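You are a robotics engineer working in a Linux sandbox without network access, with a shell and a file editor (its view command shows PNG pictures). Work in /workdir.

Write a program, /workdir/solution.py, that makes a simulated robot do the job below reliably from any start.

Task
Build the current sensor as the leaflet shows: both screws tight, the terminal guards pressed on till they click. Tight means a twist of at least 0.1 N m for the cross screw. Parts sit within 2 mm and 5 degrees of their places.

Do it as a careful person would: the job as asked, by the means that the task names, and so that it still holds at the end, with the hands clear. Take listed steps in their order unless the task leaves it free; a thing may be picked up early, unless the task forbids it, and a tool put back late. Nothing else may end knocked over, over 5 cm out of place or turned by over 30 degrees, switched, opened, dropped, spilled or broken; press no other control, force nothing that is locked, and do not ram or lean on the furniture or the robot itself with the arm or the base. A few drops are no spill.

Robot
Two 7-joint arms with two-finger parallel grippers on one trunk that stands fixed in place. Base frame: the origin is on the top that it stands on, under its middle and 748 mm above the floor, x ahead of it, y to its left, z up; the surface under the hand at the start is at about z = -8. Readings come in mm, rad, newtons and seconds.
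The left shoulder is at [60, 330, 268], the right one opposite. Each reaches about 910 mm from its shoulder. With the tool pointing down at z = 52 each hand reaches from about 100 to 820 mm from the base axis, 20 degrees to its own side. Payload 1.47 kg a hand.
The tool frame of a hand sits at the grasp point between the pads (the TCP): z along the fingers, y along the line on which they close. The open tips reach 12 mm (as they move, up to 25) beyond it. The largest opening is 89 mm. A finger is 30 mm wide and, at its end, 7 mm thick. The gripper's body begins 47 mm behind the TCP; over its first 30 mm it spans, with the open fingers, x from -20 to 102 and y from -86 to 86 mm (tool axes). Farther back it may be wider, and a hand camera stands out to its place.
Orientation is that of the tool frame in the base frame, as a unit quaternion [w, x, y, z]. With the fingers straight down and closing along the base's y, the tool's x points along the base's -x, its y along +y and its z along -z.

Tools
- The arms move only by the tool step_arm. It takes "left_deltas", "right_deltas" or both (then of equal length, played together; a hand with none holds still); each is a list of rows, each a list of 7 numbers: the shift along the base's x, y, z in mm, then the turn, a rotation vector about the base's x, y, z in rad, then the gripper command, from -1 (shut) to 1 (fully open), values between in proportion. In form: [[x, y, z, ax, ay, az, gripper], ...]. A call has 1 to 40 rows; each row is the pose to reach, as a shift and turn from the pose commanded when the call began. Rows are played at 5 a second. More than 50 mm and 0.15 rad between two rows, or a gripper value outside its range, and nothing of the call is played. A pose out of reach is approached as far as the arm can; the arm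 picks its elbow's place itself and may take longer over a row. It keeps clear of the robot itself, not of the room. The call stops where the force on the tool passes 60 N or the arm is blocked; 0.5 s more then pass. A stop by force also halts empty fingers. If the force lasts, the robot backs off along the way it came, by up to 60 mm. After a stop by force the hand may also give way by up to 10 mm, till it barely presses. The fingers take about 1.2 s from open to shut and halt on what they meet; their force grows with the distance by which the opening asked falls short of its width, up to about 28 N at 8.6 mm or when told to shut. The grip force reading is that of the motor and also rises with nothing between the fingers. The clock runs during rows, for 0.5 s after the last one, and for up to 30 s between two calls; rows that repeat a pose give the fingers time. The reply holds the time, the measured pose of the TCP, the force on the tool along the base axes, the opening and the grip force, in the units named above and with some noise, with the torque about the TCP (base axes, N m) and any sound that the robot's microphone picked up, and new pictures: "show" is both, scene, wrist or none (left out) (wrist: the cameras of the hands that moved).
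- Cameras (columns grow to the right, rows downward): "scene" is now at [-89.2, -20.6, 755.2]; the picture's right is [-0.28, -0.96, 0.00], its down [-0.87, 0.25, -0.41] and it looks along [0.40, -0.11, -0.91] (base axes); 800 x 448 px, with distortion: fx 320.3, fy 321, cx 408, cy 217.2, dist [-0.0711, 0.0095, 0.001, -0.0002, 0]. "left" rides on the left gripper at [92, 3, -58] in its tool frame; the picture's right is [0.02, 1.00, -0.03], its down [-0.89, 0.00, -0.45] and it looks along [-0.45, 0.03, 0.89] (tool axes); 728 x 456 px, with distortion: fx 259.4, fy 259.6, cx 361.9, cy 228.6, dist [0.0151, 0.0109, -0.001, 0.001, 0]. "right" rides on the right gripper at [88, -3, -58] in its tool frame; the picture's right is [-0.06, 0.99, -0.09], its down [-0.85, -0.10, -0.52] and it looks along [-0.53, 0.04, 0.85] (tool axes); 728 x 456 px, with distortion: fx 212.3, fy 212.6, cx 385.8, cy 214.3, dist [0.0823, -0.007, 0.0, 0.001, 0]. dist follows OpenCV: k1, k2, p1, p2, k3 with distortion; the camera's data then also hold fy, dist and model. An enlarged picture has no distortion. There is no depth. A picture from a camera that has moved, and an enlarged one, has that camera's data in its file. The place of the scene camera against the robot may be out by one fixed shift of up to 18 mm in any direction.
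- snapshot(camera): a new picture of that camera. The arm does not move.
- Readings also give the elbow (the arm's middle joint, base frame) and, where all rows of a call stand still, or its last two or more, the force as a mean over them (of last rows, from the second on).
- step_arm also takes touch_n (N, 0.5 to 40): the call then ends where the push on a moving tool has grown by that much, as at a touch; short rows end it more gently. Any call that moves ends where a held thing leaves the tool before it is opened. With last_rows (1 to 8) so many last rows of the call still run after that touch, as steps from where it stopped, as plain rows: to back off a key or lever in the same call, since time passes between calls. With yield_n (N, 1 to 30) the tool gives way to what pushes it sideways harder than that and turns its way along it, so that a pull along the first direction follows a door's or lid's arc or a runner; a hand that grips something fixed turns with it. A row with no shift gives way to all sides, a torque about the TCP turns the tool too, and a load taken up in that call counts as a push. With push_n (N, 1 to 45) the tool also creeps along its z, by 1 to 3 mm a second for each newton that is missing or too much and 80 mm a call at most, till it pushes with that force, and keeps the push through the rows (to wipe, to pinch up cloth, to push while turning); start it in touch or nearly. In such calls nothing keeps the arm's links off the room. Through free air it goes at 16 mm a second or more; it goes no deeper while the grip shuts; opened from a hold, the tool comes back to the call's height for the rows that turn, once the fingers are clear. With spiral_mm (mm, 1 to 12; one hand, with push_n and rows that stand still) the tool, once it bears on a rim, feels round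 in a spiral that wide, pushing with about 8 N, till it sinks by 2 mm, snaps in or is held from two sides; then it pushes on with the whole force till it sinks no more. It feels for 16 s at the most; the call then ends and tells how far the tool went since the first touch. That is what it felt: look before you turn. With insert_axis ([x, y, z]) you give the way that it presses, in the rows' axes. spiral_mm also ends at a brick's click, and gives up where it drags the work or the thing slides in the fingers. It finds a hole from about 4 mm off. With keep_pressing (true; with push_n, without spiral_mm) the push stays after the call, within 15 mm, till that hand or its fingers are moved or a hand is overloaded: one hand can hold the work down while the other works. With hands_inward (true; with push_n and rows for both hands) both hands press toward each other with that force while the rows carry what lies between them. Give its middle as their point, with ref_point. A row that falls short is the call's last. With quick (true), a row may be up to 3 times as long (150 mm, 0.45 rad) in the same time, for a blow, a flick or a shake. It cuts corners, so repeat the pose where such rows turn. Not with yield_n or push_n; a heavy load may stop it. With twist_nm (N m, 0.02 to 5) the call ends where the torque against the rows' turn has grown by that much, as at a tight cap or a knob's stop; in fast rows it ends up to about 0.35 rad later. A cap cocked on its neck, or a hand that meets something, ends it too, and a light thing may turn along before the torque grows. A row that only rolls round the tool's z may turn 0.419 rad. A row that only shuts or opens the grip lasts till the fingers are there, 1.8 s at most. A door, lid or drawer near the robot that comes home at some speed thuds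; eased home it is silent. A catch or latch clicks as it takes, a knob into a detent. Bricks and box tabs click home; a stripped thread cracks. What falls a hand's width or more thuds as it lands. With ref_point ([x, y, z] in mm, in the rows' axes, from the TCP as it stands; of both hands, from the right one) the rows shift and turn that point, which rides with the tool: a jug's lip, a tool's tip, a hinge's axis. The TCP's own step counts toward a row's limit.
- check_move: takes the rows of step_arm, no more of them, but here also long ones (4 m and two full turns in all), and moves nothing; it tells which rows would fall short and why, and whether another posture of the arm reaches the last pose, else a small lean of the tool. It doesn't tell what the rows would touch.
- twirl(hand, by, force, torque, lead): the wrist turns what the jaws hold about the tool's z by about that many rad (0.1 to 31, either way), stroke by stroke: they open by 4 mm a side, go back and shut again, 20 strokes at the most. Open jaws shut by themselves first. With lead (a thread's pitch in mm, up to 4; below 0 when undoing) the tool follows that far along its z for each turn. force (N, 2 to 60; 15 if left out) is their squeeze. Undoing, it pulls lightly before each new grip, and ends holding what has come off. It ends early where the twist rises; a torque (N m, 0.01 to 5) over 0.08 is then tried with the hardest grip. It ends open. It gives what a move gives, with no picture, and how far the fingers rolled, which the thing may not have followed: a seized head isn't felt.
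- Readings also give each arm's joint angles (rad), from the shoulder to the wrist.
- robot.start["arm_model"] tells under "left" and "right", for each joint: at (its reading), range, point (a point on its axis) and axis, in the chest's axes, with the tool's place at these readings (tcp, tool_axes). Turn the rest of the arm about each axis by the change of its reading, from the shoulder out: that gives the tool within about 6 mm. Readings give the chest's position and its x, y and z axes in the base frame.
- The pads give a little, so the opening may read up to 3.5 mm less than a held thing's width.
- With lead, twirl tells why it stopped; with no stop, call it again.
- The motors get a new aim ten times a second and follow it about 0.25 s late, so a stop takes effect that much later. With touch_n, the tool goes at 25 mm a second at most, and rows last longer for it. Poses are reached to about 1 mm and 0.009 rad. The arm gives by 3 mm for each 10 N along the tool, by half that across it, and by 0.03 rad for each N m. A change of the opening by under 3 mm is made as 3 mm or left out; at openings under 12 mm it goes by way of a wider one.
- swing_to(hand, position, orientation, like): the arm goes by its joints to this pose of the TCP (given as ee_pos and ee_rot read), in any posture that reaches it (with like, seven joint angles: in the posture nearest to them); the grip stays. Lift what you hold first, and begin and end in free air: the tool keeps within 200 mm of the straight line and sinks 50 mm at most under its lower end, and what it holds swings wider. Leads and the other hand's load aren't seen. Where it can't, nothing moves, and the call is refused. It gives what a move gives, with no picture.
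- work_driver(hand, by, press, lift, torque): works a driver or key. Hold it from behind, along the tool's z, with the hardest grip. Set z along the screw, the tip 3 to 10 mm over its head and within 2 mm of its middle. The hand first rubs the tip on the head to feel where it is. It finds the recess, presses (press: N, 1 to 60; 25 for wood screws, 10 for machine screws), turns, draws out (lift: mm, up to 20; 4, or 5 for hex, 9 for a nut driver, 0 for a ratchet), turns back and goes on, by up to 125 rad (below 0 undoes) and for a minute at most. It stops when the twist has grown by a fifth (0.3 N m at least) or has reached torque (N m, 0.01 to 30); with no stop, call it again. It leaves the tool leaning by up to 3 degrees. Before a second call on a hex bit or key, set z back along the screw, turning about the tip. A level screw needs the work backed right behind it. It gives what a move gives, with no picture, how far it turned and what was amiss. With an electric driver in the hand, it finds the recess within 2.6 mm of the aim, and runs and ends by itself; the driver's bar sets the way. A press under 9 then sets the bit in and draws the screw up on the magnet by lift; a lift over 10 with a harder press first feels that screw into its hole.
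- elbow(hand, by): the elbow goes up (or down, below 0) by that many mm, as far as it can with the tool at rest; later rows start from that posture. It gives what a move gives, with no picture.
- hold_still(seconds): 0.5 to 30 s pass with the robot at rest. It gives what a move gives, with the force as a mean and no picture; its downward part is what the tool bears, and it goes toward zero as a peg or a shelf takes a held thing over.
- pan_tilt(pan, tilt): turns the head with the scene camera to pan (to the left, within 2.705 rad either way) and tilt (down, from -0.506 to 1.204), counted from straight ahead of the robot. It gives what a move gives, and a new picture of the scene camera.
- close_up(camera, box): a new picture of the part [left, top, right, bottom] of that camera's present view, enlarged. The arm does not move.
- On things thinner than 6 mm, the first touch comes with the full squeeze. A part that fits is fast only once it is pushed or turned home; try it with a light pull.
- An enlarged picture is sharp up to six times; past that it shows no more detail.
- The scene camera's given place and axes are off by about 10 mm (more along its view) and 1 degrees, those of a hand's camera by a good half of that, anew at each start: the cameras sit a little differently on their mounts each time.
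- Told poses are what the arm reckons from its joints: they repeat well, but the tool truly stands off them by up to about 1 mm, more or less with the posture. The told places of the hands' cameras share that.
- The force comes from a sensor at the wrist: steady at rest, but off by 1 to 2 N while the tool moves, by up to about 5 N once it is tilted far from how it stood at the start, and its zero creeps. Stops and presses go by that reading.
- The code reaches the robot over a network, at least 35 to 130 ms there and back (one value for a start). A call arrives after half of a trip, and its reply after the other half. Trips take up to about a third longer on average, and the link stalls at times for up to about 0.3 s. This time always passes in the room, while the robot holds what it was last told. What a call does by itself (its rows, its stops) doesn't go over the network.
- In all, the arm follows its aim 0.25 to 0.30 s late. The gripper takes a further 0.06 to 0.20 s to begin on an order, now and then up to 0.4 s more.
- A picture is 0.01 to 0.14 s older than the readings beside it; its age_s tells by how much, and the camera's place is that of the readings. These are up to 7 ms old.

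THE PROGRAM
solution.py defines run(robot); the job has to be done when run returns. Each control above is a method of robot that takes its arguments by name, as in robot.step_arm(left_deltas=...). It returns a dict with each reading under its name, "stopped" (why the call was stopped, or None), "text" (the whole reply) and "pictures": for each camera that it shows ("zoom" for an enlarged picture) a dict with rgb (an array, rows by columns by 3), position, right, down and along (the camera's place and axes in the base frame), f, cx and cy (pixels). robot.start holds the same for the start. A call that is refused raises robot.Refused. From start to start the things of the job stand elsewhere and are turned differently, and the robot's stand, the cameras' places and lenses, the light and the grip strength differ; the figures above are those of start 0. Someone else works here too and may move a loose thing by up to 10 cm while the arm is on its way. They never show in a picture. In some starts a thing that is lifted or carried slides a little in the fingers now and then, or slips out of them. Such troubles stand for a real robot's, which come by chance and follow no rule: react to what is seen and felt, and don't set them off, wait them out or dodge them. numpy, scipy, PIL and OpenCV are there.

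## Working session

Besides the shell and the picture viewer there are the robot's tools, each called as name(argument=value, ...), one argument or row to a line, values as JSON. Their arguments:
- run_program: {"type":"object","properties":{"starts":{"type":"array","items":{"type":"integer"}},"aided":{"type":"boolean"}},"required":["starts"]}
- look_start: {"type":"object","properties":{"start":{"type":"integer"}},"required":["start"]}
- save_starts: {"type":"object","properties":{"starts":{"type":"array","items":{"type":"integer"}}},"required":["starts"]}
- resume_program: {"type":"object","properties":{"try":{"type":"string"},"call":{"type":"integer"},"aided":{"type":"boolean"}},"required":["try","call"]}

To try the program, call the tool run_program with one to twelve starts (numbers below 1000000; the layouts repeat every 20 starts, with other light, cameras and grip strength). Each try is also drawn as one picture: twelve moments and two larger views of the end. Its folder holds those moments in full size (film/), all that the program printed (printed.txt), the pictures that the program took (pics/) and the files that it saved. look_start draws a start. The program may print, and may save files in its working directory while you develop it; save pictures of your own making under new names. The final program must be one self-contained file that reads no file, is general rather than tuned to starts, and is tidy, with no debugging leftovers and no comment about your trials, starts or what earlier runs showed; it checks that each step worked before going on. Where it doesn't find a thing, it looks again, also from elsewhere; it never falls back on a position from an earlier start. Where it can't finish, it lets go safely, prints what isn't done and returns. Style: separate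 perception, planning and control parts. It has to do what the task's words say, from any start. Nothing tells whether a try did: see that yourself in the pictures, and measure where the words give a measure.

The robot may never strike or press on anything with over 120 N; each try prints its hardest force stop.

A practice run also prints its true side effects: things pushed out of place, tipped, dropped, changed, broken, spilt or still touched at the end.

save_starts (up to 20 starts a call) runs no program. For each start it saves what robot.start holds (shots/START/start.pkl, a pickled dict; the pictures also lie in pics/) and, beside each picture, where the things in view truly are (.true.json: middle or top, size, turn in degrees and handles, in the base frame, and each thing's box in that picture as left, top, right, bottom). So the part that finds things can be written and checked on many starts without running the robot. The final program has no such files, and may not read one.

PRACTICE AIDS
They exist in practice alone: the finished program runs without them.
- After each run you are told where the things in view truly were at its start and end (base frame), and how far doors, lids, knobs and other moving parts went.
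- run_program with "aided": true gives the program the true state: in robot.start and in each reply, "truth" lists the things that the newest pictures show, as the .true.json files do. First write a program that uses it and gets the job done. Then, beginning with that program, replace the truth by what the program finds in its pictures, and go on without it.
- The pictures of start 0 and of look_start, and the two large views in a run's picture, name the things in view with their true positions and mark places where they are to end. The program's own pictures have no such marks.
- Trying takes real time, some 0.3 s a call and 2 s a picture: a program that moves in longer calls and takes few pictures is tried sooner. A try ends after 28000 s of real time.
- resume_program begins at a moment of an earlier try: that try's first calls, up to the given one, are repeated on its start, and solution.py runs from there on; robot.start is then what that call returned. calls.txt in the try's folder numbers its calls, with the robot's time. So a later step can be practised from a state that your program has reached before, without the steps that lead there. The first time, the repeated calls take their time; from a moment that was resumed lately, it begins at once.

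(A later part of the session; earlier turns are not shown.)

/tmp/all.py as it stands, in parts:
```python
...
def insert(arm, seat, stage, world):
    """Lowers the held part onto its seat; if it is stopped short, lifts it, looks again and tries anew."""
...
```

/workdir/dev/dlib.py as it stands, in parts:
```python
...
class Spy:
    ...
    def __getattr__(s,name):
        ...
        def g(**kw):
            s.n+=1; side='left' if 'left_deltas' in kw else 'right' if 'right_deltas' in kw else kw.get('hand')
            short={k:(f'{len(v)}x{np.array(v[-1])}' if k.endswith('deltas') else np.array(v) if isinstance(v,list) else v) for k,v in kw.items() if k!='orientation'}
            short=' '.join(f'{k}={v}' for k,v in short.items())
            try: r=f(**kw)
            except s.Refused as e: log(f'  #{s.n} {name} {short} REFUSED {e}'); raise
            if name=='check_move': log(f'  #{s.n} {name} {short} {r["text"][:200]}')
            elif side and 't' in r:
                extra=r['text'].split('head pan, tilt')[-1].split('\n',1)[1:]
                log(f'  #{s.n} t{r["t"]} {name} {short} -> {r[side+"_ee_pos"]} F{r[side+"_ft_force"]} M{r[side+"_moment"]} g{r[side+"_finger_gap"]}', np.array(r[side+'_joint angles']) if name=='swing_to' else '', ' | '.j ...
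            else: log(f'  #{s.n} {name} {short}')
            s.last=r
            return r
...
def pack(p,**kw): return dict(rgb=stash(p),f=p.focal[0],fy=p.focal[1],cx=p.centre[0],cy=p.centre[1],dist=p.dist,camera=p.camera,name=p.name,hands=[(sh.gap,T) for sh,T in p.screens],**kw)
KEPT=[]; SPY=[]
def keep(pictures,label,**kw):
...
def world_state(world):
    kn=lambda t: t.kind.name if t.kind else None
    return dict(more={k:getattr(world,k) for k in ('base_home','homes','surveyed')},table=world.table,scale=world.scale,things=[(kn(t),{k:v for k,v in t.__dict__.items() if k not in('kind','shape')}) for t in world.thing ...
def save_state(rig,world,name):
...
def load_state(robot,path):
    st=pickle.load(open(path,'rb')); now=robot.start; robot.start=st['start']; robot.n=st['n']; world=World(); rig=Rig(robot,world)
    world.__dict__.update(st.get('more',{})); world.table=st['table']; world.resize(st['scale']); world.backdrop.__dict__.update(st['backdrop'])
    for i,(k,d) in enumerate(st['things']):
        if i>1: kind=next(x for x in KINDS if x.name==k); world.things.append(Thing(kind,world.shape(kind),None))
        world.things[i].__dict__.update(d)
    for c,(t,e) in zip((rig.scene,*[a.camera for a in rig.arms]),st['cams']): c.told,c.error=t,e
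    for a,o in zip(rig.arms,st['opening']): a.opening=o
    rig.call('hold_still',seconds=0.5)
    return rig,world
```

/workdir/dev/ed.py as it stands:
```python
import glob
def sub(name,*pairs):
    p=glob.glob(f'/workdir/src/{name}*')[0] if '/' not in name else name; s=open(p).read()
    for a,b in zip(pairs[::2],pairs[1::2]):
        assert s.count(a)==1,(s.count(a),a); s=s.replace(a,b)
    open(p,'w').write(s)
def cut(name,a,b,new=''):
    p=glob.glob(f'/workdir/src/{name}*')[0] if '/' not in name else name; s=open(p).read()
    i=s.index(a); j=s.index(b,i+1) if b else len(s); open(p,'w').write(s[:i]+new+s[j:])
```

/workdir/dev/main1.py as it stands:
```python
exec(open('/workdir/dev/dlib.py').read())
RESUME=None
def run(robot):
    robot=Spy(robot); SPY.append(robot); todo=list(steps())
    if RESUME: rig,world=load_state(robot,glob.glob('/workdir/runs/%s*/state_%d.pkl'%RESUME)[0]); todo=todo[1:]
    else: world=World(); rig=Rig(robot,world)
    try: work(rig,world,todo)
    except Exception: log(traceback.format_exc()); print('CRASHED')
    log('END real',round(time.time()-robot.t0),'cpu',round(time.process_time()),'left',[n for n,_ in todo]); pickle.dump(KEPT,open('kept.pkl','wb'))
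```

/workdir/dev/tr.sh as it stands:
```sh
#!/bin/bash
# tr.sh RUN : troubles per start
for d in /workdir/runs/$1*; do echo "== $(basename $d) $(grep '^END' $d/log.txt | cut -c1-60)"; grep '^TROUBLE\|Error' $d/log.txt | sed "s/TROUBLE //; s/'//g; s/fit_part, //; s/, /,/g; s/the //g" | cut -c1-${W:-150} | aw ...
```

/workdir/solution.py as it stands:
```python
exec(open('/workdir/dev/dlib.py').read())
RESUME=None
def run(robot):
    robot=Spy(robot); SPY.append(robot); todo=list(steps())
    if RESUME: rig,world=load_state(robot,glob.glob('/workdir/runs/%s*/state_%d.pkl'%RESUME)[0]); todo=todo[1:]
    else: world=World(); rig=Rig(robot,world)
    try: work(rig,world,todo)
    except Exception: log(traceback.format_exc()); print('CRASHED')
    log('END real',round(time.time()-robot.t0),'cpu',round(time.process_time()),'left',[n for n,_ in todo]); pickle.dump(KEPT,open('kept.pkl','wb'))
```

run_program(
  starts=[124,126,128,131],
)

```text
start 124: the program crashed; ended at 138 s after 117 calls; force stops 0; side effects: none; picture: runs/029_start124/film.png
truly, at the start (base frame, mm): steel core middle [246.0, -89.0, 5.0], turned -21.0 degrees; copper bar middle [520.0, 245.0, -5.0], turned -98.0 degrees; sensing block middle [143.0, -114.0, 0.0], turned 162.0 degrees; steel core middle [278.0, 60.0, 5.0], turned -30.0 degrees; copper bar middle [347.0, 208.0, -5.0], turned -115.0 degrees; sensing block middle [404.0, 316.0, 0.0], turned -165.0 degrees; steel core middle [192.0, -102.0, 5.0], turned 32.0 degrees; copper bar middle [425.0, 124.0, 7.0], turned -75.0 degrees; sensing block middle [461.0, 61.0, 0.0], turned -81.0 degrees; long circuit board middle [23.0, -161.0, 3.0], turned 107.0 degrees; sensor hood middle [499.0, -375.0, 5.0], turned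 -98.0 degrees; cross screw middle [273.0, -198.0, -3.0], turned -156.0 degrees; terminal guard middle [150.0, -263.0, 0.0], turned -79.0 degrees; cross screw middle [317.0, 97.0, -3.0], turned -20.0 degrees; terminal guard middle [366.0, -182.0, 0.0], turned -12.0 degrees; leaflet middle [631.0, -56.0, 120.0], turned -97.0 degrees
truly, at the end (base frame, mm): steel core middle [246.0, -89.0, 5.0], turned -21.0 degrees; copper bar middle [520.0, 245.0, -5.0], turned -98.0 degrees; sensing block middle [143.0, -114.0, 0.0], turned 162.0 degrees; steel core middle [278.0, 60.0, 5.0], turned -30.0 degrees; copper bar middle [347.0, 208.0, -5.0], turned -115.0 degrees; sensing block middle [404.0, 316.0, 0.0], turned -165.0 degrees; steel core middle [362.0, -52.0, 19.0], turned -95.0 degrees; copper bar middle [425.0, 124.0, 7.0], turned -75.0 degrees; sensing block middle [461.0, 61.0, 0.0], turned -81.0 degrees; long circuit board middle [23.0, -161.0, 3.0], turned 107.0 degrees; sensor hood middle [499.0, -375.0, 5.0], turned -98.0 degrees; cross screw middle [273.0, -198.0, -3.0], turned -156.0 degrees; terminal guard middle [150.0, -263.0, 0.0], turned -79.0 degrees; cross screw middle [317.0, 97.0, -3.0], turned -20.0 degrees; terminal guard middle [366.0, -182.0, 0.0], turned -12.0 degrees; current sensor base middle [362.0, -52.0, 21.0], turned -96.0 degrees
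CRASHED
Traceback (most recent call last):
  File "solution.py", line 9, in run
    log('END real',round(time.time()-robot.t0),'cpu',round(time.process_time()),'left',[n for n,_ in todo]); pickle.dump(KEPT,open('kept.pkl','wb'))
                                                                                                             ~~~~~~~~~~~^^^^^^^^^^^^^^^^^^^^^^^^^^^^
_pickle.PicklingError: Can't pickle <class '<run_path>.Kind'>: import of module '<run_path>' failed

start 126: the program crashed; ended at 144 s after 117 calls; force stops 0; side effects: none; picture: runs/029_start126/film.png
truly, at the start (base frame, mm): steel core middle [237.0, 307.0, 8.0], turned -156.0 degrees; copper bar middle [288.0, 406.0, -2.0], turned -123.0 degrees; sensing block middle [434.0, 545.0, 3.0], turned 150.0 degrees; steel core middle [277.0, 196.0, 8.0], turned -108.0 degrees; copper bar middle [473.0, 445.0, 6.0], turned -95.0 degrees; sensing block middle [229.0, 66.0, 3.0], turned -94.0 degrees; steel core middle [172.0, 195.0, 8.0], turned -93.0 degrees; copper bar middle [409.0, 394.0, 10.0], turned -101.0 degrees; sensing block middle [276.0, 512.0, 3.0], turned 139.0 degrees; long circuit board middle [308.0, -123.0, 6.0], turned 132.0 degrees; sensor hood middle [531.0, -106.0, 7.0], turned -165.0 degrees; terminal guard middle [111.0, 113.0, 3.0], turned 16.0 degrees; terminal guard middle [117.0, -80.0, 3.0], turned 152.0 degrees; current sensor base middle [356.0, 180.0, 23.0], turned -88.0 degrees; cross screwdriver middle [479.0, 99.0, 11.0], turned -90.0 degrees; leaflet middle [648.0, 187.0, 132.0], turned -94.0 degrees
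truly, at the end (base frame, mm): steel core middle [237.0, 307.0, 8.0], turned -156.0 degrees; copper bar middle [288.0, 406.0, -2.0], turned -123.0 degrees; sensing block middle [434.0, 545.0, 3.0], turned 150.0 degrees; steel core middle [277.0, 196.0, 8.0], turned -108.0 degrees; copper bar middle [473.0, 445.0, 6.0], turned -95.0 degrees; sensing block middle [229.0, 66.0, 3.0], turned -94.0 degrees; steel core middle [356.0, 180.0, 21.0], turned -88.0 degrees; copper bar middle [409.0, 394.0, 10.0], turned -101.0 degrees; sensing block middle [276.0, 512.0, 3.0], turned 139.0 degrees; long circuit board middle [308.0, -123.0, 6.0], turned 132.0 degrees; sensor hood middle [531.0, -106.0, 7.0], turned -165.0 degrees; terminal guard middle [111.0, 113.0, 3.0], turned 16.0 degrees; cross screw middle [110.0, 168.0, 0.0], turned 154.0 degrees; terminal guard middle [117.0, -80.0, 3.0], turned 152.0 degrees; current sensor base middle [356.0, 180.0, 23.0], turned -88.0 degrees; cross screwdriver middle [479.0, 99.0, 11.0], turned -90.0 degrees
CRASHED
Traceback (most recent call last):
  File "solution.py", line 9, in run
    log('END real',round(time.time()-robot.t0),'cpu',round(time.process_time()),'left',[n for n,_ in todo]); pickle.dump(KEPT,open('kept.pkl','wb'))
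                                                                                                             ~~~~~~~~~~~^^^^^^^^^^^^^^^^^^^^^^^^^^^^
_pickle.PicklingError: Can't pickle <class '<run_path>.Kind'>: import of module '<run_path>' failed

start 128: the program crashed; ended at 143 s after 124 calls; force stops 0; side effects: none; picture: runs/029_start128/film.png
truly, at the start (base frame, mm): steel core middle [422.0, 225.0, 5.0], turned 64.0 degrees; copper bar middle [393.0, 369.0, 7.0], turned -92.0 degrees; sensing block middle [351.0, 236.0, 0.0], turned 78.0 degrees; steel core middle [528.0, 305.0, 5.0], turned 177.0 degrees; copper bar middle [432.0, 341.0, 7.0], turned -78.0 degrees; sensing block middle [244.0, 371.0, 0.0], turned 129.0 degrees; steel core middle [457.0, 456.0, 5.0], turned 113.0 degrees; copper bar middle [419.0, 291.0, 7.0], turned -107.0 degrees; sensing block middle [246.0, 307.0, 0.0], turned -91.0 degrees; long circuit board middle [218.0, -160.0, 3.0], turned 159.0 degrees; sensor hood middle [439.0, -240.0, 4.0], turned 24.0 degrees; cross screw middle [227.0, -16.0, -3.0], turned -32.0 degrees; terminal guard middle [143.0, 4.0, 0.0], turned -74.0 degrees; cross screw middle [291.0, -92.0, -3.0], turned -20.0 degrees; terminal guard middle [115.0, -182.0, 0.0], turned -73.0 degrees; leaflet middle [674.0, 100.0, 135.0], turned -89.0 degrees
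truly, at the end (base frame, mm): steel core middle [422.0, 225.0, 5.0], turned 64.0 degrees; copper bar middle [393.0, 369.0, 7.0], turned -92.0 degrees; sensing block middle [351.0, 236.0, 0.0], turned 78.0 degrees; steel core middle [528.0, 305.0, 5.0], turned 177.0 degrees; copper bar middle [432.0, 341.0, 7.0], turned -78.0 degrees; sensing block middle [244.0, 371.0, 0.0], turned 129.0 degrees; steel core middle [360.0, 89.0, 18.0], turned -89.0 degrees; copper bar middle [419.0, 291.0, 7.0], turned -107.0 degrees; sensing block middle [246.0, 307.0, 0.0], turned -91.0 degrees; long circuit board middle [218.0, -160.0, 3.0], turned 159.0 degrees; sensor hood middle [439.0, -240.0, 4.0], turned 24.0 degrees; cross screw middle [227.0, -16.0, -3.0], turned -32.0 degrees; terminal guard middle [143.0, 4.0, 0.0], turned -74.0 degrees; cross screw middle [291.0, -92.0, -3.0], turned -20.0 degrees; terminal guard middle [115.0, -182.0, 0.0], turned -73.0 degrees; current sensor base middle [360.0, 89.0, 20.0], turned -88.0 degrees
CRASHED
Traceback (most recent call last):
  File "solution.py", line 9, in run
    log('END real',round(time.time()-robot.t0),'cpu',round(time.process_time()),'left',[n for n,_ in todo]); pickle.dump(KEPT,open('kept.pkl','wb'))
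                                                                                                             ~~~~~~~~~~~^^^^^^^^^^^^^^^^^^^^^^^^^^^^
_pickle.PicklingError: Can't pickle <class '<run_path>.Kind'>: import of module '<run_path>' failed

start 131: the program crashed; ended at 125 s after 109 calls; force stops 0; side effects: none; picture: runs/029_start131/film.png
truly, at the start (base frame, mm): steel core middle [159.0, 139.0, 5.0], turned -97.0 degrees; copper bar middle [387.0, 375.0, 7.0], turned -90.0 degrees; sensing block middle [263.0, 333.0, 0.0], turned 73.0 degrees; steel core middle [281.0, 13.0, 5.0], turned -86.0 degrees; copper bar middle [464.0, 332.0, 3.0], turned -81.0 degrees; sensing block middle [531.0, 393.0, 0.0], turned -175.0 degrees; steel core middle [187.0, 452.0, 5.0], turned 31.0 degrees; copper bar middle [393.0, 247.0, -5.0], turned -108.0 degrees; sensing block middle [269.0, 400.0, 0.0], turned 71.0 degrees; long circuit board middle [267.0, -120.0, 3.0], turned 82.0 degrees; sensor hood middle [518.0, -233.0, 4.0], turned 178.0 degrees; terminal guard middle [151.0, -112.0, 0.0], turned -88.0 degrees; cross screw middle [187.0, 218.0, -3.0], turned 133.0 degrees; terminal guard middle [158.0, 35.0, 0.0], turned 91.0 degrees; current sensor base middle [352.0, 97.0, 20.0], turned -85.0 degrees; cross screwdriver middle [470.0, 79.0, 8.0], turned -91.0 degrees
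truly, at the end (base frame, mm): steel core middle [352.0, 97.0, 19.0], turned -85.0 degrees; copper bar middle [387.0, 375.0, 7.0], turned -90.0 degrees; sensing block middle [263.0, 333.0, 0.0], turned 73.0 degrees; steel core middle [281.0, 13.0, 5.0], turned -86.0 degrees; copper bar middle [464.0, 332.0, 3.0], turned -81.0 degrees; sensing block middle [531.0, 393.0, 0.0], turned -175.0 degrees; steel core middle [187.0, 452.0, 5.0], turned 31.0 degrees; copper bar middle [393.0, 247.0, -5.0], turned -108.0 degrees; sensing block middle [269.0, 400.0, 0.0], turned 71.0 degrees; long circuit board middle [267.0, -120.0, 3.0], turned 82.0 degrees; sensor hood middle [518.0, -233.0, 4.0], turned 178.0 degrees; terminal guard middle [151.0, -112.0, 0.0], turned -88.0 degrees; cross screw middle [187.0, 218.0, -3.0], turned 133.0 degrees; terminal guard middle [158.0, 35.0, 0.0], turned 91.0 degrees; current sensor base middle [352.0, 97.0, 20.0], turned -85.0 degrees; cross screwdriver middle [470.0, 79.0, 8.0], turned -91.0 degrees
CRASHED
Traceback (most recent call last):
  File "solution.py", line 9, in run
    log('END real',round(time.time()-robot.t0),'cpu',round(time.process_time()),'left',[n for n,_ in todo]); pickle.dump(KEPT,open('kept.pkl','wb'))
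                                                                                                             ~~~~~~~~~~~^^^^^^^^^^^^^^^^^^^^^^^^^^^^
_pickle.PicklingError: Can't pickle <class '<run_path>.Kind'>: import of module '<run_path>' failed
```

```bash
cd /workdir; dev/tr.sh 029
```

```text
== 029_start124 END real 130 cpu 27 left ['core 2', 'core 3', 'bar 1', 'bar 
  _pickle.PicklingError: Cant pickle <class <run_path>.Kind>: import of module <run_path> failed
== 029_start126 END real 145 cpu 38 left ['core 2', 'core 3', 'bar 1', 'bar 
  _pickle.PicklingError: Cant pickle <class <run_path>.Kind>: import of module <run_path> failed
== 029_start128 END real 139 cpu 29 left ['core 2', 'core 3', 'bar 1', 'bar 
  _pickle.PicklingError: Cant pickle <class <run_path>.Kind>: import of module <run_path> failed
== 029_start131 END real 119 cpu 27 left ['core 2', 'core 3', 'bar 1', 'bar 
  _pickle.PicklingError: Cant pickle <class <run_path>.Kind>: import of module <run_path> failed
```

```bash
cd /workdir/dev && python3 - <<'E'
from ed import *
sub('/workdir/dev/dlib.py',"for k in ('base_home','homes','surveyed')},","for k in ('base_home','surveyed')},homes={k.name:v for k,v in world.homes.items()},",
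"    for c,(t,e) in zip(","    world.homes={k:st['homes'][k.name] for k in KINDS if k.name in st['homes']}\n    for c,(t,e) in zip(")
E
cat > build.py <<'E'
# build.py [install] : writes /tmp/final.py (and solution.py), and lints it
import glob,ast,builtins,sys,re,collections
parts=[''.join(l for l in open(f) if not l.rstrip().endswith('# DEV')).strip('\n') for f in sorted(glob.glob('/workdir/src/[0-9]*.py'))]
src='\n\n\n'.join(parts)+'\n'; open('/tmp/final.py','w').write(src)
tree=ast.parse(src); defined=set(dir(builtins)); loads=collections.Counter(); attrs=collections.Counter(); defs=[]; sets=set()
for n in ast.walk(tree):
    if isinstance(n,ast.Name): (loads.update([n.id]) if isinstance(n.ctx,ast.Load) else defined.add(n.id))
    if isinstance(n,ast.arg): defined.add(n.arg)
    if isinstance(n,(ast.FunctionDef,ast.ClassDef)): defined.add(n.name); defs.append(n.name)
    if isinstance(n,ast.alias): defined.add(n.asname or n.name); defs.append(n.asname or n.name)
    if isinstance(n,ast.ExceptHandler) and n.name: defined.add(n.name)
    if isinstance(n,ast.Attribute): (attrs.update([n.attr]) if isinstance(n.ctx,ast.Load) else sets.add(n.attr))
top=[t.id for n in tree.body if isinstance(n,ast.Assign) for x in n.targets for t in ast.walk(x) if isinstance(t,ast.Name)]
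print('undefined',[k for k in loads if k not in defined],'unused',[k for k in defs+top if not loads[k] and not attrs[k] and k not in('run','__init__')],[k for k in sets if not attrs[k]])
for f in ast.walk(tree):
    if isinstance(f,ast.FunctionDef):
        L={n.id for n in ast.walk(f) if isinstance(n,ast.Name) and isinstance(n.ctx,ast.Load)}
        S={n.id for n in ast.walk(f) if isinstance(n,ast.Name) and not isinstance(n.ctx,ast.Load)}|{a.arg for a in f.args.args}
        u=[k for k in S-L if k not in('_','self')]
        if u: print(' unused in',f.name,u)
print(len(src.split('\n')),'lines; long:',sum(len(l)>120 for l in src.split('\n')))
if 'install' in sys.argv: open('/workdir/solution.py','w').write(src)
E
python3 build.py
```

```text
undefined [] unused ['cKDTree'] []
 unused in insert ['met']
 unused in measure_tip ['driver']
2933 lines; long: 25
```

run_program(
  starts=[124,126,128,131],
)

```text
start 124: the program ran to its end; ended at 8015 s after 2976 calls; force stops 0; side effects: none; picture: runs/030_start124/film.png
truly, at the start (base frame, mm): steel core middle [246.0, -89.0, 5.0], turned -21.0 degrees; copper bar middle [520.0, 245.0, -5.0], turned -98.0 degrees; sensing block middle [143.0, -114.0, 0.0], turned 162.0 degrees; steel core middle [278.0, 60.0, 5.0], turned -30.0 degrees; copper bar middle [347.0, 208.0, -5.0], turned -115.0 degrees; sensing block middle [404.0, 316.0, 0.0], turned -165.0 degrees; steel core middle [192.0, -102.0, 5.0], turned 32.0 degrees; copper bar middle [425.0, 124.0, 7.0], turned -75.0 degrees; sensing block middle [461.0, 61.0, 0.0], turned -81.0 degrees; long circuit board middle [23.0, -161.0, 3.0], turned 107.0 degrees; sensor hood middle [499.0, -375.0, 5.0], turned -98.0 degrees;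 cross screw middle [273.0, -198.0, -3.0], turned -156.0 degrees; terminal guard middle [150.0, -263.0, 0.0], turned -79.0 degrees; cross screw middle [317.0, 97.0, -3.0], turned -20.0 degrees; terminal guard middle [366.0, -182.0, 0.0], turned -12.0 degrees; leaflet middle [631.0, -56.0, 120.0], turned -97.0 degrees
truly, at the end (base frame, mm): copper bar middle [359.0, -94.0, 16.0], turned 85.0 degrees; copper bar middle [367.0, -5.0, 16.0], turned 85.0 degrees; sensing block middle [367.0, -6.0, 25.0], turned -96.0 degrees; copper bar middle [363.0, -49.0, 16.0], turned -95.0 degrees; sensing block middle [359.0, -94.0, 25.0], turned 85.0 degrees; long circuit board middle [363.0, -50.0, 43.0], turned -95.0 degrees; sensor hood middle [364.0, -49.0, 31.0], turned -96.0 degrees; cross screw middle [371.0, 23.0, 38.0], turned -162.0 degrees; terminal guard middle [150.0, -263.0, 0.0], turned -79.0 degrees; cross screw middle [356.0, -122.0, 38.0], turned 14.0 degrees; terminal guard middle [366.0, -182.0, 0.0], turned -12.0 degrees
Gave up because a screw does not get tight. Not done: tightening the screws, putting the screwdriver back, terminal guard 1, terminal guard 2, centring the sensor in the fixture.

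start 126: the program ran to its end; ended at 2196 s after 2063 calls; force stops 0; side effects: none; picture: runs/030_start126/film.png
truly, at the start (base frame, mm): steel core middle [237.0, 307.0, 8.0], turned -156.0 degrees; copper bar middle [288.0, 406.0, -2.0], turned -123.0 degrees; sensing block middle [434.0, 545.0, 3.0], turned 150.0 degrees; steel core middle [277.0, 196.0, 8.0], turned -108.0 degrees; copper bar middle [473.0, 445.0, 6.0], turned -95.0 degrees; sensing block middle [229.0, 66.0, 3.0], turned -94.0 degrees; steel core middle [172.0, 195.0, 8.0], turned -93.0 degrees; copper bar middle [409.0, 394.0, 10.0], turned -101.0 degrees; sensing block middle [276.0, 512.0, 3.0], turned 139.0 degrees; long circuit board middle [308.0, -123.0, 6.0], turned 132.0 degrees; sensor hood middle [531.0, -106.0, 7.0], turned -165.0 degrees; terminal guard middle [111.0, 113.0, 3.0], turned 16.0 degrees; terminal guard middle [117.0, -80.0, 3.0], turned 152.0 degrees; current sensor base middle [356.0, 180.0, 23.0], turned -88.0 degrees; cross screwdriver middle [479.0, 99.0, 11.0], turned -90.0 degrees; leaflet middle [648.0, 187.0, 132.0], turned -94.0 degrees
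truly, at the end (base frame, mm): steel core middle [359.0, 138.0, 21.0], turned 92.0 degrees; copper bar middle [355.0, 224.0, 19.0], turned 92.0 degrees; sensing block middle [434.0, 545.0, 3.0], turned 150.0 degrees; steel core middle [355.0, 223.0, 21.0], turned -88.0 degrees; copper bar middle [473.0, 445.0, 6.0], turned -95.0 degrees; sensing block middle [229.0, 66.0, 3.0], turned -94.0 degrees; steel core middle [357.0, 180.0, 21.0], turned -88.0 degrees; copper bar middle [357.0, 181.0, 19.0], turned 92.0 degrees; sensing block middle [276.0, 512.0, 3.0], turned 139.0 degrees; long circuit board middle [308.0, -123.0, 6.0], turned 132.0 degrees; sensor hood middle [531.0, -106.0, 7.0], turned -165.0 degrees; terminal guard middle [111.0, 113.0, 3.0], turned 16.0 degrees; cross screw middle [110.0, 168.0, 0.0], turned 154.0 degrees; terminal guard middle [117.0, -80.0, 3.0], turned 152.0 degrees; current sensor base middle [357.0, 181.0, 23.0], turned -88.0 degrees; capacitor middle [571.0, 500.0, 18.0], turned -104.0 degrees
Gave up because the bar lies where no hand gets at it. Not done: bar 3, sensing block 1, sensing block 2, sensing block 3, board 1, hood 1, screw 1, screw 2, tightening the screws, putting the screwdriver back, terminal guard 1, terminal guard 2, centring the sensor in the fixture.

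start 128: the program ran to its end; ended at 2755 s after 1764 calls; force stops 0; side effects: none; picture: runs/030_start128/film.png
truly, at the start (base frame, mm): steel core middle [422.0, 225.0, 5.0], turned 64.0 degrees; copper bar middle [393.0, 369.0, 7.0], turned -92.0 degrees; sensing block middle [351.0, 236.0, 0.0], turned 78.0 degrees; steel core middle [528.0, 305.0, 5.0], turned 177.0 degrees; copper bar middle [432.0, 341.0, 7.0], turned -78.0 degrees; sensing block middle [244.0, 371.0, 0.0], turned 129.0 degrees; steel core middle [457.0, 456.0, 5.0], turned 113.0 degrees; copper bar middle [419.0, 291.0, 7.0], turned -107.0 degrees; sensing block middle [246.0, 307.0, 0.0], turned -91.0 degrees; long circuit board middle [218.0, -160.0, 3.0], turned 159.0 degrees; sensor hood middle [439.0, -240.0, 4.0], turned 24.0 degrees; cross screw middle [227.0, -16.0, -3.0], turned -32.0 degrees; terminal guard middle [143.0, 4.0, 0.0], turned -74.0 degrees; cross screw middle [291.0, -92.0, -3.0], turned -20.0 degrees; terminal guard middle [115.0, -182.0, 0.0], turned -73.0 degrees; leaflet middle [674.0, 100.0, 135.0], turned -89.0 degrees
truly, at the end (base frame, mm): steel core middle [358.0, 132.0, 18.0], turned 92.0 degrees; copper bar middle [359.0, 89.0, 16.0], turned -88.0 degrees; sensing block middle [359.0, 90.0, 24.0], turned 92.0 degrees; steel core middle [360.0, 47.0, 18.0], turned 92.0 degrees; copper bar middle [360.0, 47.0, 16.0], turned -88.0 degrees; sensing block middle [358.0, 132.0, 24.0], turned -88.0 degrees; steel core middle [359.0, 89.0, 18.0], turned -88.0 degrees; copper bar middle [358.0, 132.0, 16.0], turned 92.0 degrees; sensing block middle [360.0, 47.0, 24.0], turned 92.0 degrees; long circuit board middle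 [359.0, 90.0, 41.0], turned -88.0 degrees; sensor hood middle [360.0, 90.0, 30.0], turned -88.0 degrees; cross screw middle [357.0, 160.0, 37.0], turned -119.0 degrees; terminal guard middle [401.0, 91.0, 24.0], turned 91.0 degrees; cross screw middle [361.0, 19.0, 37.0], turned -33.0 degrees; terminal guard middle [317.0, 88.0, 24.0], turned 92.0 degrees; capacitor middle [612.0, 450.0, 16.0], turned -78.0 degrees
The current sensor is built.

start 131: the program ran to its end; ended at 1610 s after 1130 calls; force stops 0; side effects: none; picture: runs/030_start131/film.png
truly, at the start (base frame, mm): steel core middle [159.0, 139.0, 5.0], turned -97.0 degrees; copper bar middle [387.0, 375.0, 7.0], turned -90.0 degrees; sensing block middle [263.0, 333.0, 0.0], turned 73.0 degrees; steel core middle [281.0, 13.0, 5.0], turned -86.0 degrees; copper bar middle [464.0, 332.0, 3.0], turned -81.0 degrees; sensing block middle [531.0, 393.0, 0.0], turned -175.0 degrees; steel core middle [187.0, 452.0, 5.0], turned 31.0 degrees; copper bar middle [393.0, 247.0, -5.0], turned -108.0 degrees; sensing block middle [269.0, 400.0, 0.0], turned 71.0 degrees; long circuit board middle [267.0, -120.0, 3.0], turned 82.0 degrees; sensor hood middle [518.0, -233.0, 4.0], turned 178.0 degrees; terminal guard middle [151.0, -112.0, 0.0], turned -88.0 degrees; cross screw middle [187.0, 218.0, -3.0], turned 133.0 degrees; terminal guard middle [158.0, 35.0, 0.0], turned 91.0 degrees; current sensor base middle [352.0, 97.0, 20.0], turned -85.0 degrees; cross screwdriver middle [470.0, 79.0, 8.0], turned -91.0 degrees
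truly, at the end (base frame, mm): steel core middle [353.0, 99.0, 19.0], turned -85.0 degrees; copper bar middle [353.0, 99.0, 16.0], turned 95.0 degrees; sensing block middle [349.0, 141.0, 25.0], turned 95.0 degrees; steel core middle [349.0, 141.0, 19.0], turned 95.0 degrees; copper bar middle [349.0, 141.0, 16.0], turned 95.0 degrees; steel core middle [357.0, 56.0, 19.0], turned 95.0 degrees; copper bar middle [357.0, 56.0, 16.0], turned 95.0 degrees; sensing block middle [353.0, 99.0, 25.0], turned -85.0 degrees; long circuit board middle [353.0, 98.0, 41.0], turned -84.0 degrees; sensor hood middle [353.0, 98.0, 30.0], turned -85.0 degrees; cross screw middle [347.0, 168.0, 37.0], turned -73.0 degrees; terminal guard middle [312.0, 95.0, 25.0], turned -85.0 degrees; cross screw middle [360.0, 29.0, 37.0], turned -88.0 degrees; terminal guard middle [394.0, 102.0, 25.0], turned -85.0 degrees; capacitor middle [587.0, 462.0, 17.0], turned -131.0 degrees; capacitor middle [617.0, 492.0, 17.0], turned -135.0 degrees
The current sensor is built.
```

```bash
cd /workdir; dev/tr.sh 030
```

```text
== 030_start124 END real 12885 cpu 483 left ['tightening the screws', 'putti
  Trouble(bar does not go in) [put_in,insert] call 435
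  Lost(sensing block has been moved) [fetch,take] call 600
  Trouble(a screw does not get tight) [tighten_screws,drive] call 1103 1271 1427 1591 1758 1918 2088 2259 2436 2600 2776 2948
== 030_start126 END real 2477 cpu 895 left ['bar 3', 'sensing block 1', 'sen
  Lost(bar lies where no hand gets at it) [fetch] call 359 579
  Trouble(no bar is to be seen) [fetch,locate] call 722
  Lost(bar lies where no hand gets at it) [fetch] call 807 1022
  Trouble(no bar is to be seen) [fetch,locate] call 1171
  Lost(bar lies where no hand gets at it) [fetch] call 1254 1337
  Trouble(no bar is to be seen) [fetch,locate] call 1527
  Lost(bar lies where no hand gets at it) [fetch] call 1610 1823 2062
== 030_start128 END real 3629 cpu 399 left []
  Trouble(bar does not go in) [put_in,insert] call 404 564 677
  Lost(sensing block has been moved) [fetch,take] call 803
  Lost(screw is not where it seemed to be) [fetch,make_way,make_sure_of] call 1047
  Lost(screw has been moved) [fetch,take] call 1120
  Trouble(a screw does not get tight) [tighten_screws,drive] call 1430
== 030_start131 END real 1921 cpu 273 left []
  Lost(core has slipped out of fingers) [put_in,insert,travel,pass_through,play,check_load] call 135 287
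```

```bash
cd /workdir && python3 - <<'E'
import sys; sys.path.insert(0,'dev')
from ed import *
sub('/workdir/dev/dlib.py',"            s.n+=1; side=","            if time.time()-s.t0>LIMIT[0]: raise TimeoutError('real time')\n            s.n+=1; side=","KEPT=[]; SPY=[]","KEPT=[]; SPY=[]; LIMIT=[3000]")
E
grep -h "^tip\|work_driver\|twirl\|^seated.*\[.*\]$" runs/030_start124/log.txt | sed 's/ -> .*\] g/ g/; s/hand=[a-z]* //; s/by=60.*torque=0.25//; s/  */ /g' | tail -n +12 | head -34 | cut -c1-210; grep -h "^tip\|work_driver\|twirl\|^seated.*\[.*\]$" runs/030_start131/log.txt | sed 's/ -> .*\] g/ g/; s/hand=[a-z]* //; s/by=60.*torque=0.25//; s/  */ /g' | tail -n +12 | cut -c1-210
```

```text
 #902 t1027.7 twirl by=31 force=15 lead=0.25 g16.5 fingers rolled: 16.109 | strokes: 9
 #903 t1094.6 twirl by=19.891 force=15 lead=0.25 g17.1 fingers rolled: 8.57 | strokes: 10
 #904 t1166.6 twirl by=11.320999999999998 force=15 lead=0.25 g17.1 fingers rolled: 7.243 | strokes: 11 | stopped: it turns too hard, or the strokes slip, at about 0.28 N m
seated 0.74 0.0 [-0.61 0.06 0.05]
 #965 t1296.4 twirl by=31 force=15 lead=0.25 g17.1 fingers rolled: 14.835 | strokes: 7
 #966 t1361.6 twirl by=21.165 force=15 lead=0.25 g17.1 fingers rolled: 11.013 | strokes: 9
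 #967 t1404.8 twirl by=10.152 force=15 lead=0.25 g17.1 fingers rolled: 4.835 | strokes: 6 | stopped: it turns too hard, or the strokes slip, at about 0.29 N m
seated 0.74 0.4 [ 0.56 -0.43 0.42]
tip 0.66 [ 1.12 0.48 181.36] screw 0.64 0.6 way [-1.32 1.43 -8.68]
tip 0.63 [ 0.75 0.31 181.19] screw 0.63 0.6 way [-0.09 -0.61 -5.43]
 #1035 t1553.0 work_driver g28.8 turned: 0.0 | stopped: the bit has found no recess
tip 0.65 [ -0.68 0.12 181.54] screw 0.59 0.5 way [ 1.87 0.01 -14.33]
tip 0.64 [ -0.17 0.78 181.59] screw 0.64 0.5 way [-0.5 0.01 -5.42]
 #1048 t1627.2 work_driver g28.8 turned: 0.0 | stopped: the bit has found no recess
tip 0.66 [ -1.59 -0.12 181.45] screw 0.59 0.5 way [ 1.1 -0.96 -14.06]
tip 0.61 [ -1.17 0.13 181.43] screw 0.55 -0.0 way [-0.06 0.89 -5.91]
 #1061 t1700.9 work_driver g28.8 turned: 0.0 | stopped: the bit has found no recess
tip 0.64 [ -2.67 0.11 181.3 ] screw 0.61 0.6 way [ 1.79 -1.06 -13.41]
tip 0.62 [ -2.64 0.39 181.35] screw 0.62 0.5 way [-0.37 -0.26 -5.74]
 #1074 t1774.4 work_driver g28.8 turned: 0.0 | stopped: the bit has found no recess
tip 0.63 [ -3.72 -0.08 181.14] screw 0.59 0.8 way [ 0.96 0.05 -14.28]
tip 0.62 [ -3.99 0.29 181.4 ] screw 0.54 1.0 way [-0.48 0.68 -4.64]
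 #1087 t1848.0 work_driver g28.8 turned: 0.0 | stopped: the bit has found no recess
tip 0.65 [ -4.33 0.2 181.11] screw 0.53 0.5 way [ 0.02 -1.21 -14.17]
tip 0.62 [ -4.28 0.45 181.17] screw 0.61 0.6 way [-0.43 0.24 -5.27]
 #1100 t1922.3 work_driver g28.8 turned: 0.0 | stopped: the bit has found no recess
tip 0.63 [ 0.04 -0.03 180.34] screw 0.64 0.4 way [ -1.8 0.85 -10.5 ]
tip 0.65 [ 0.21 -0.13 179.96] screw 0.57 0.5 way [ 0.2 0.05 -5.78]
 #1182 t2102.8 work_driver g28.8 turned: 0.0 | stopped: the bit has found no recess
tip 0.64 [ -0.71 0.16 180.13] screw 0.59 0.4 way [ 0.68 -1.09 -14.45]
tip 0.65 [ -0.18 0.46 180.22] screw 0.53 -0.1 way [-0.94 -0.4 -5.8 ]
tip 0.63 [ -0.17 0.31 180.17] screw 0.67 -0.8 way [ 1.02 -1.17 -7.09]
tip 0.63 [ -0.48 0.41 180.17] screw 0.58 0.5 way [-0.16 0.32 -3.48]
 #1204 t2181.9 work_driver g28.8 turned: 0.0 | stopped: the bit has found no recess
 #786 t958.9 twirl by=31 force=15 lead=0.25 g16.8 fingers rolled: 19.024 | strokes: 7
 #787 t1018.7 twirl by=16.976 force=15 lead=0.25 g15.6 fingers rolled: 15.708 | strokes: 6
seated 0.76 1.1 [0.1 0.78 1.08]
 #849 t1165.8 twirl by=31 force=15 lead=0.25 g16.8 fingers rolled: 17.279 | strokes: 8
 #850 t1237.8 twirl by=18.721 force=15 lead=0.25 g16.8 fingers rolled: 17.628 | strokes: 8
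seated 0.85 0.3 [0.63 0.34 0.33]
tip 0.66 [ 1.97 1.67 172.11] screw 0.8 1.5 way [ 0.4 1.76 -12.28]
tip 0.66 [ 2.17 1.76 172.02] screw 0.54 0.7 way [-1.77 0.19 -6.2 ]
tip 0.65 [ 2.3 1.68 172.25] screw 0.79 1.4 way [ 1.32 -1.67 -4.23]
tip 0.66 [ 2.12 1.75 171.94] screw 0.78 1.4 way [ 0.36 -0.79 -5.22]
 #925 t1348.2 work_driver g27.6 turned: 0.332 | stopped: the twist has grown
tip 0.66 [ 1.24 2. 172.25] screw 0.71 1.2 way [-0.15 -0.45 -3.54]
tip 0.63 [ 1.57 0.72 171.9 ] screw 0.76 1.8 way [ -0.51 -1.41 -13.12]
tip 0.66 [ 1.81 0.68 171.95] screw 0.73 1.7 way [ 0.39 -0.25 -4.94]
 #949 t1403.8 work_driver g27.6 turned: 0.07 | stopped: the twist has grown
tip 0.69 [ 1.58 0.88 171.93] screw 0.69 1.2 way [-0.36 -0.99 -3.7 ]
```

```bash
cd /workdir && ls src dev runs && wc -l src/*.py && df -h . | tail -1
```

```text
dev:
build.py
cal14.pkl
cal14b.pkl
cal14c.pkl
cl.py
dimfit.py
dlib.py
e1.py
e2.py
e3.py
e4.py
e5.py
ed.py
lg.sh
main1.py
mont.py
olib.py
show.py
t1.py
t10.py
t11.py
t12.py
t13.py
t14.py
t15.py
t16.py
t17.py
t18.py
t19.py
t2.py
t3.py
t4.py
t5.py
t6.py
t7.py
t8.py
t9.py
tr.sh
xlib.py

runs:
004_start14
005_start14
006_start14
007_start16
007_start2
008_start100
008_start106
008_start109
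008_start110
008_start112
008_start113
008_start117
008_start118
009_start109
010_start109
011_start109
012_start109
013_start109
014_start109
015_start109
016_start109
017_start109
018_start109
019_start109
020_start109
021_start109
022_start109
023_start109
024_start109
025_start109
026_start109
027_start109
027_start114
028_start100
028_start101
028_start102
028_start103
028_start104
028_start105
028_start106
028_start107
029_start124
029_start126
029_start128
029_start131
030_start124
030_start126
030_start128
030_start131

src:
00_head.py
10_geom.py
15_shape.py
16_models.py
17_kinds.py
18_world.py
20_picture.py
22_colour.py
24_calibrate.py
26_recognise.py
28_track.py
40_kinematics.py
42_ways.py
44_grasps.py
50_control.py
60_setup.py
64_handle.py
65_fit.py
66_drive.py
68_job.py
    13 src/00_head.py
    80 src/10_geom.py
   126 src/15_shape.py
   202 src/16_models.py
    58 src/17_kinds.py
   147 src/18_world.py
   294 src/20_picture.py
    78 src/22_colour.py
   104 src/24_calibrate.py
   153 src/26_recognise.py
   166 src/28_track.py
    51 src/40_kinematics.py
   200 src/42_ways.py
   279 src/44_grasps.py
   309 src/50_control.py
    54 src/60_setup.py
   256 src/64_handle.py
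   167 src/65_fit.py
   118 src/66_drive.py
    80 src/68_job.py
  2935 total
/dev/vda        252G  5.8G   76G   8% /
```

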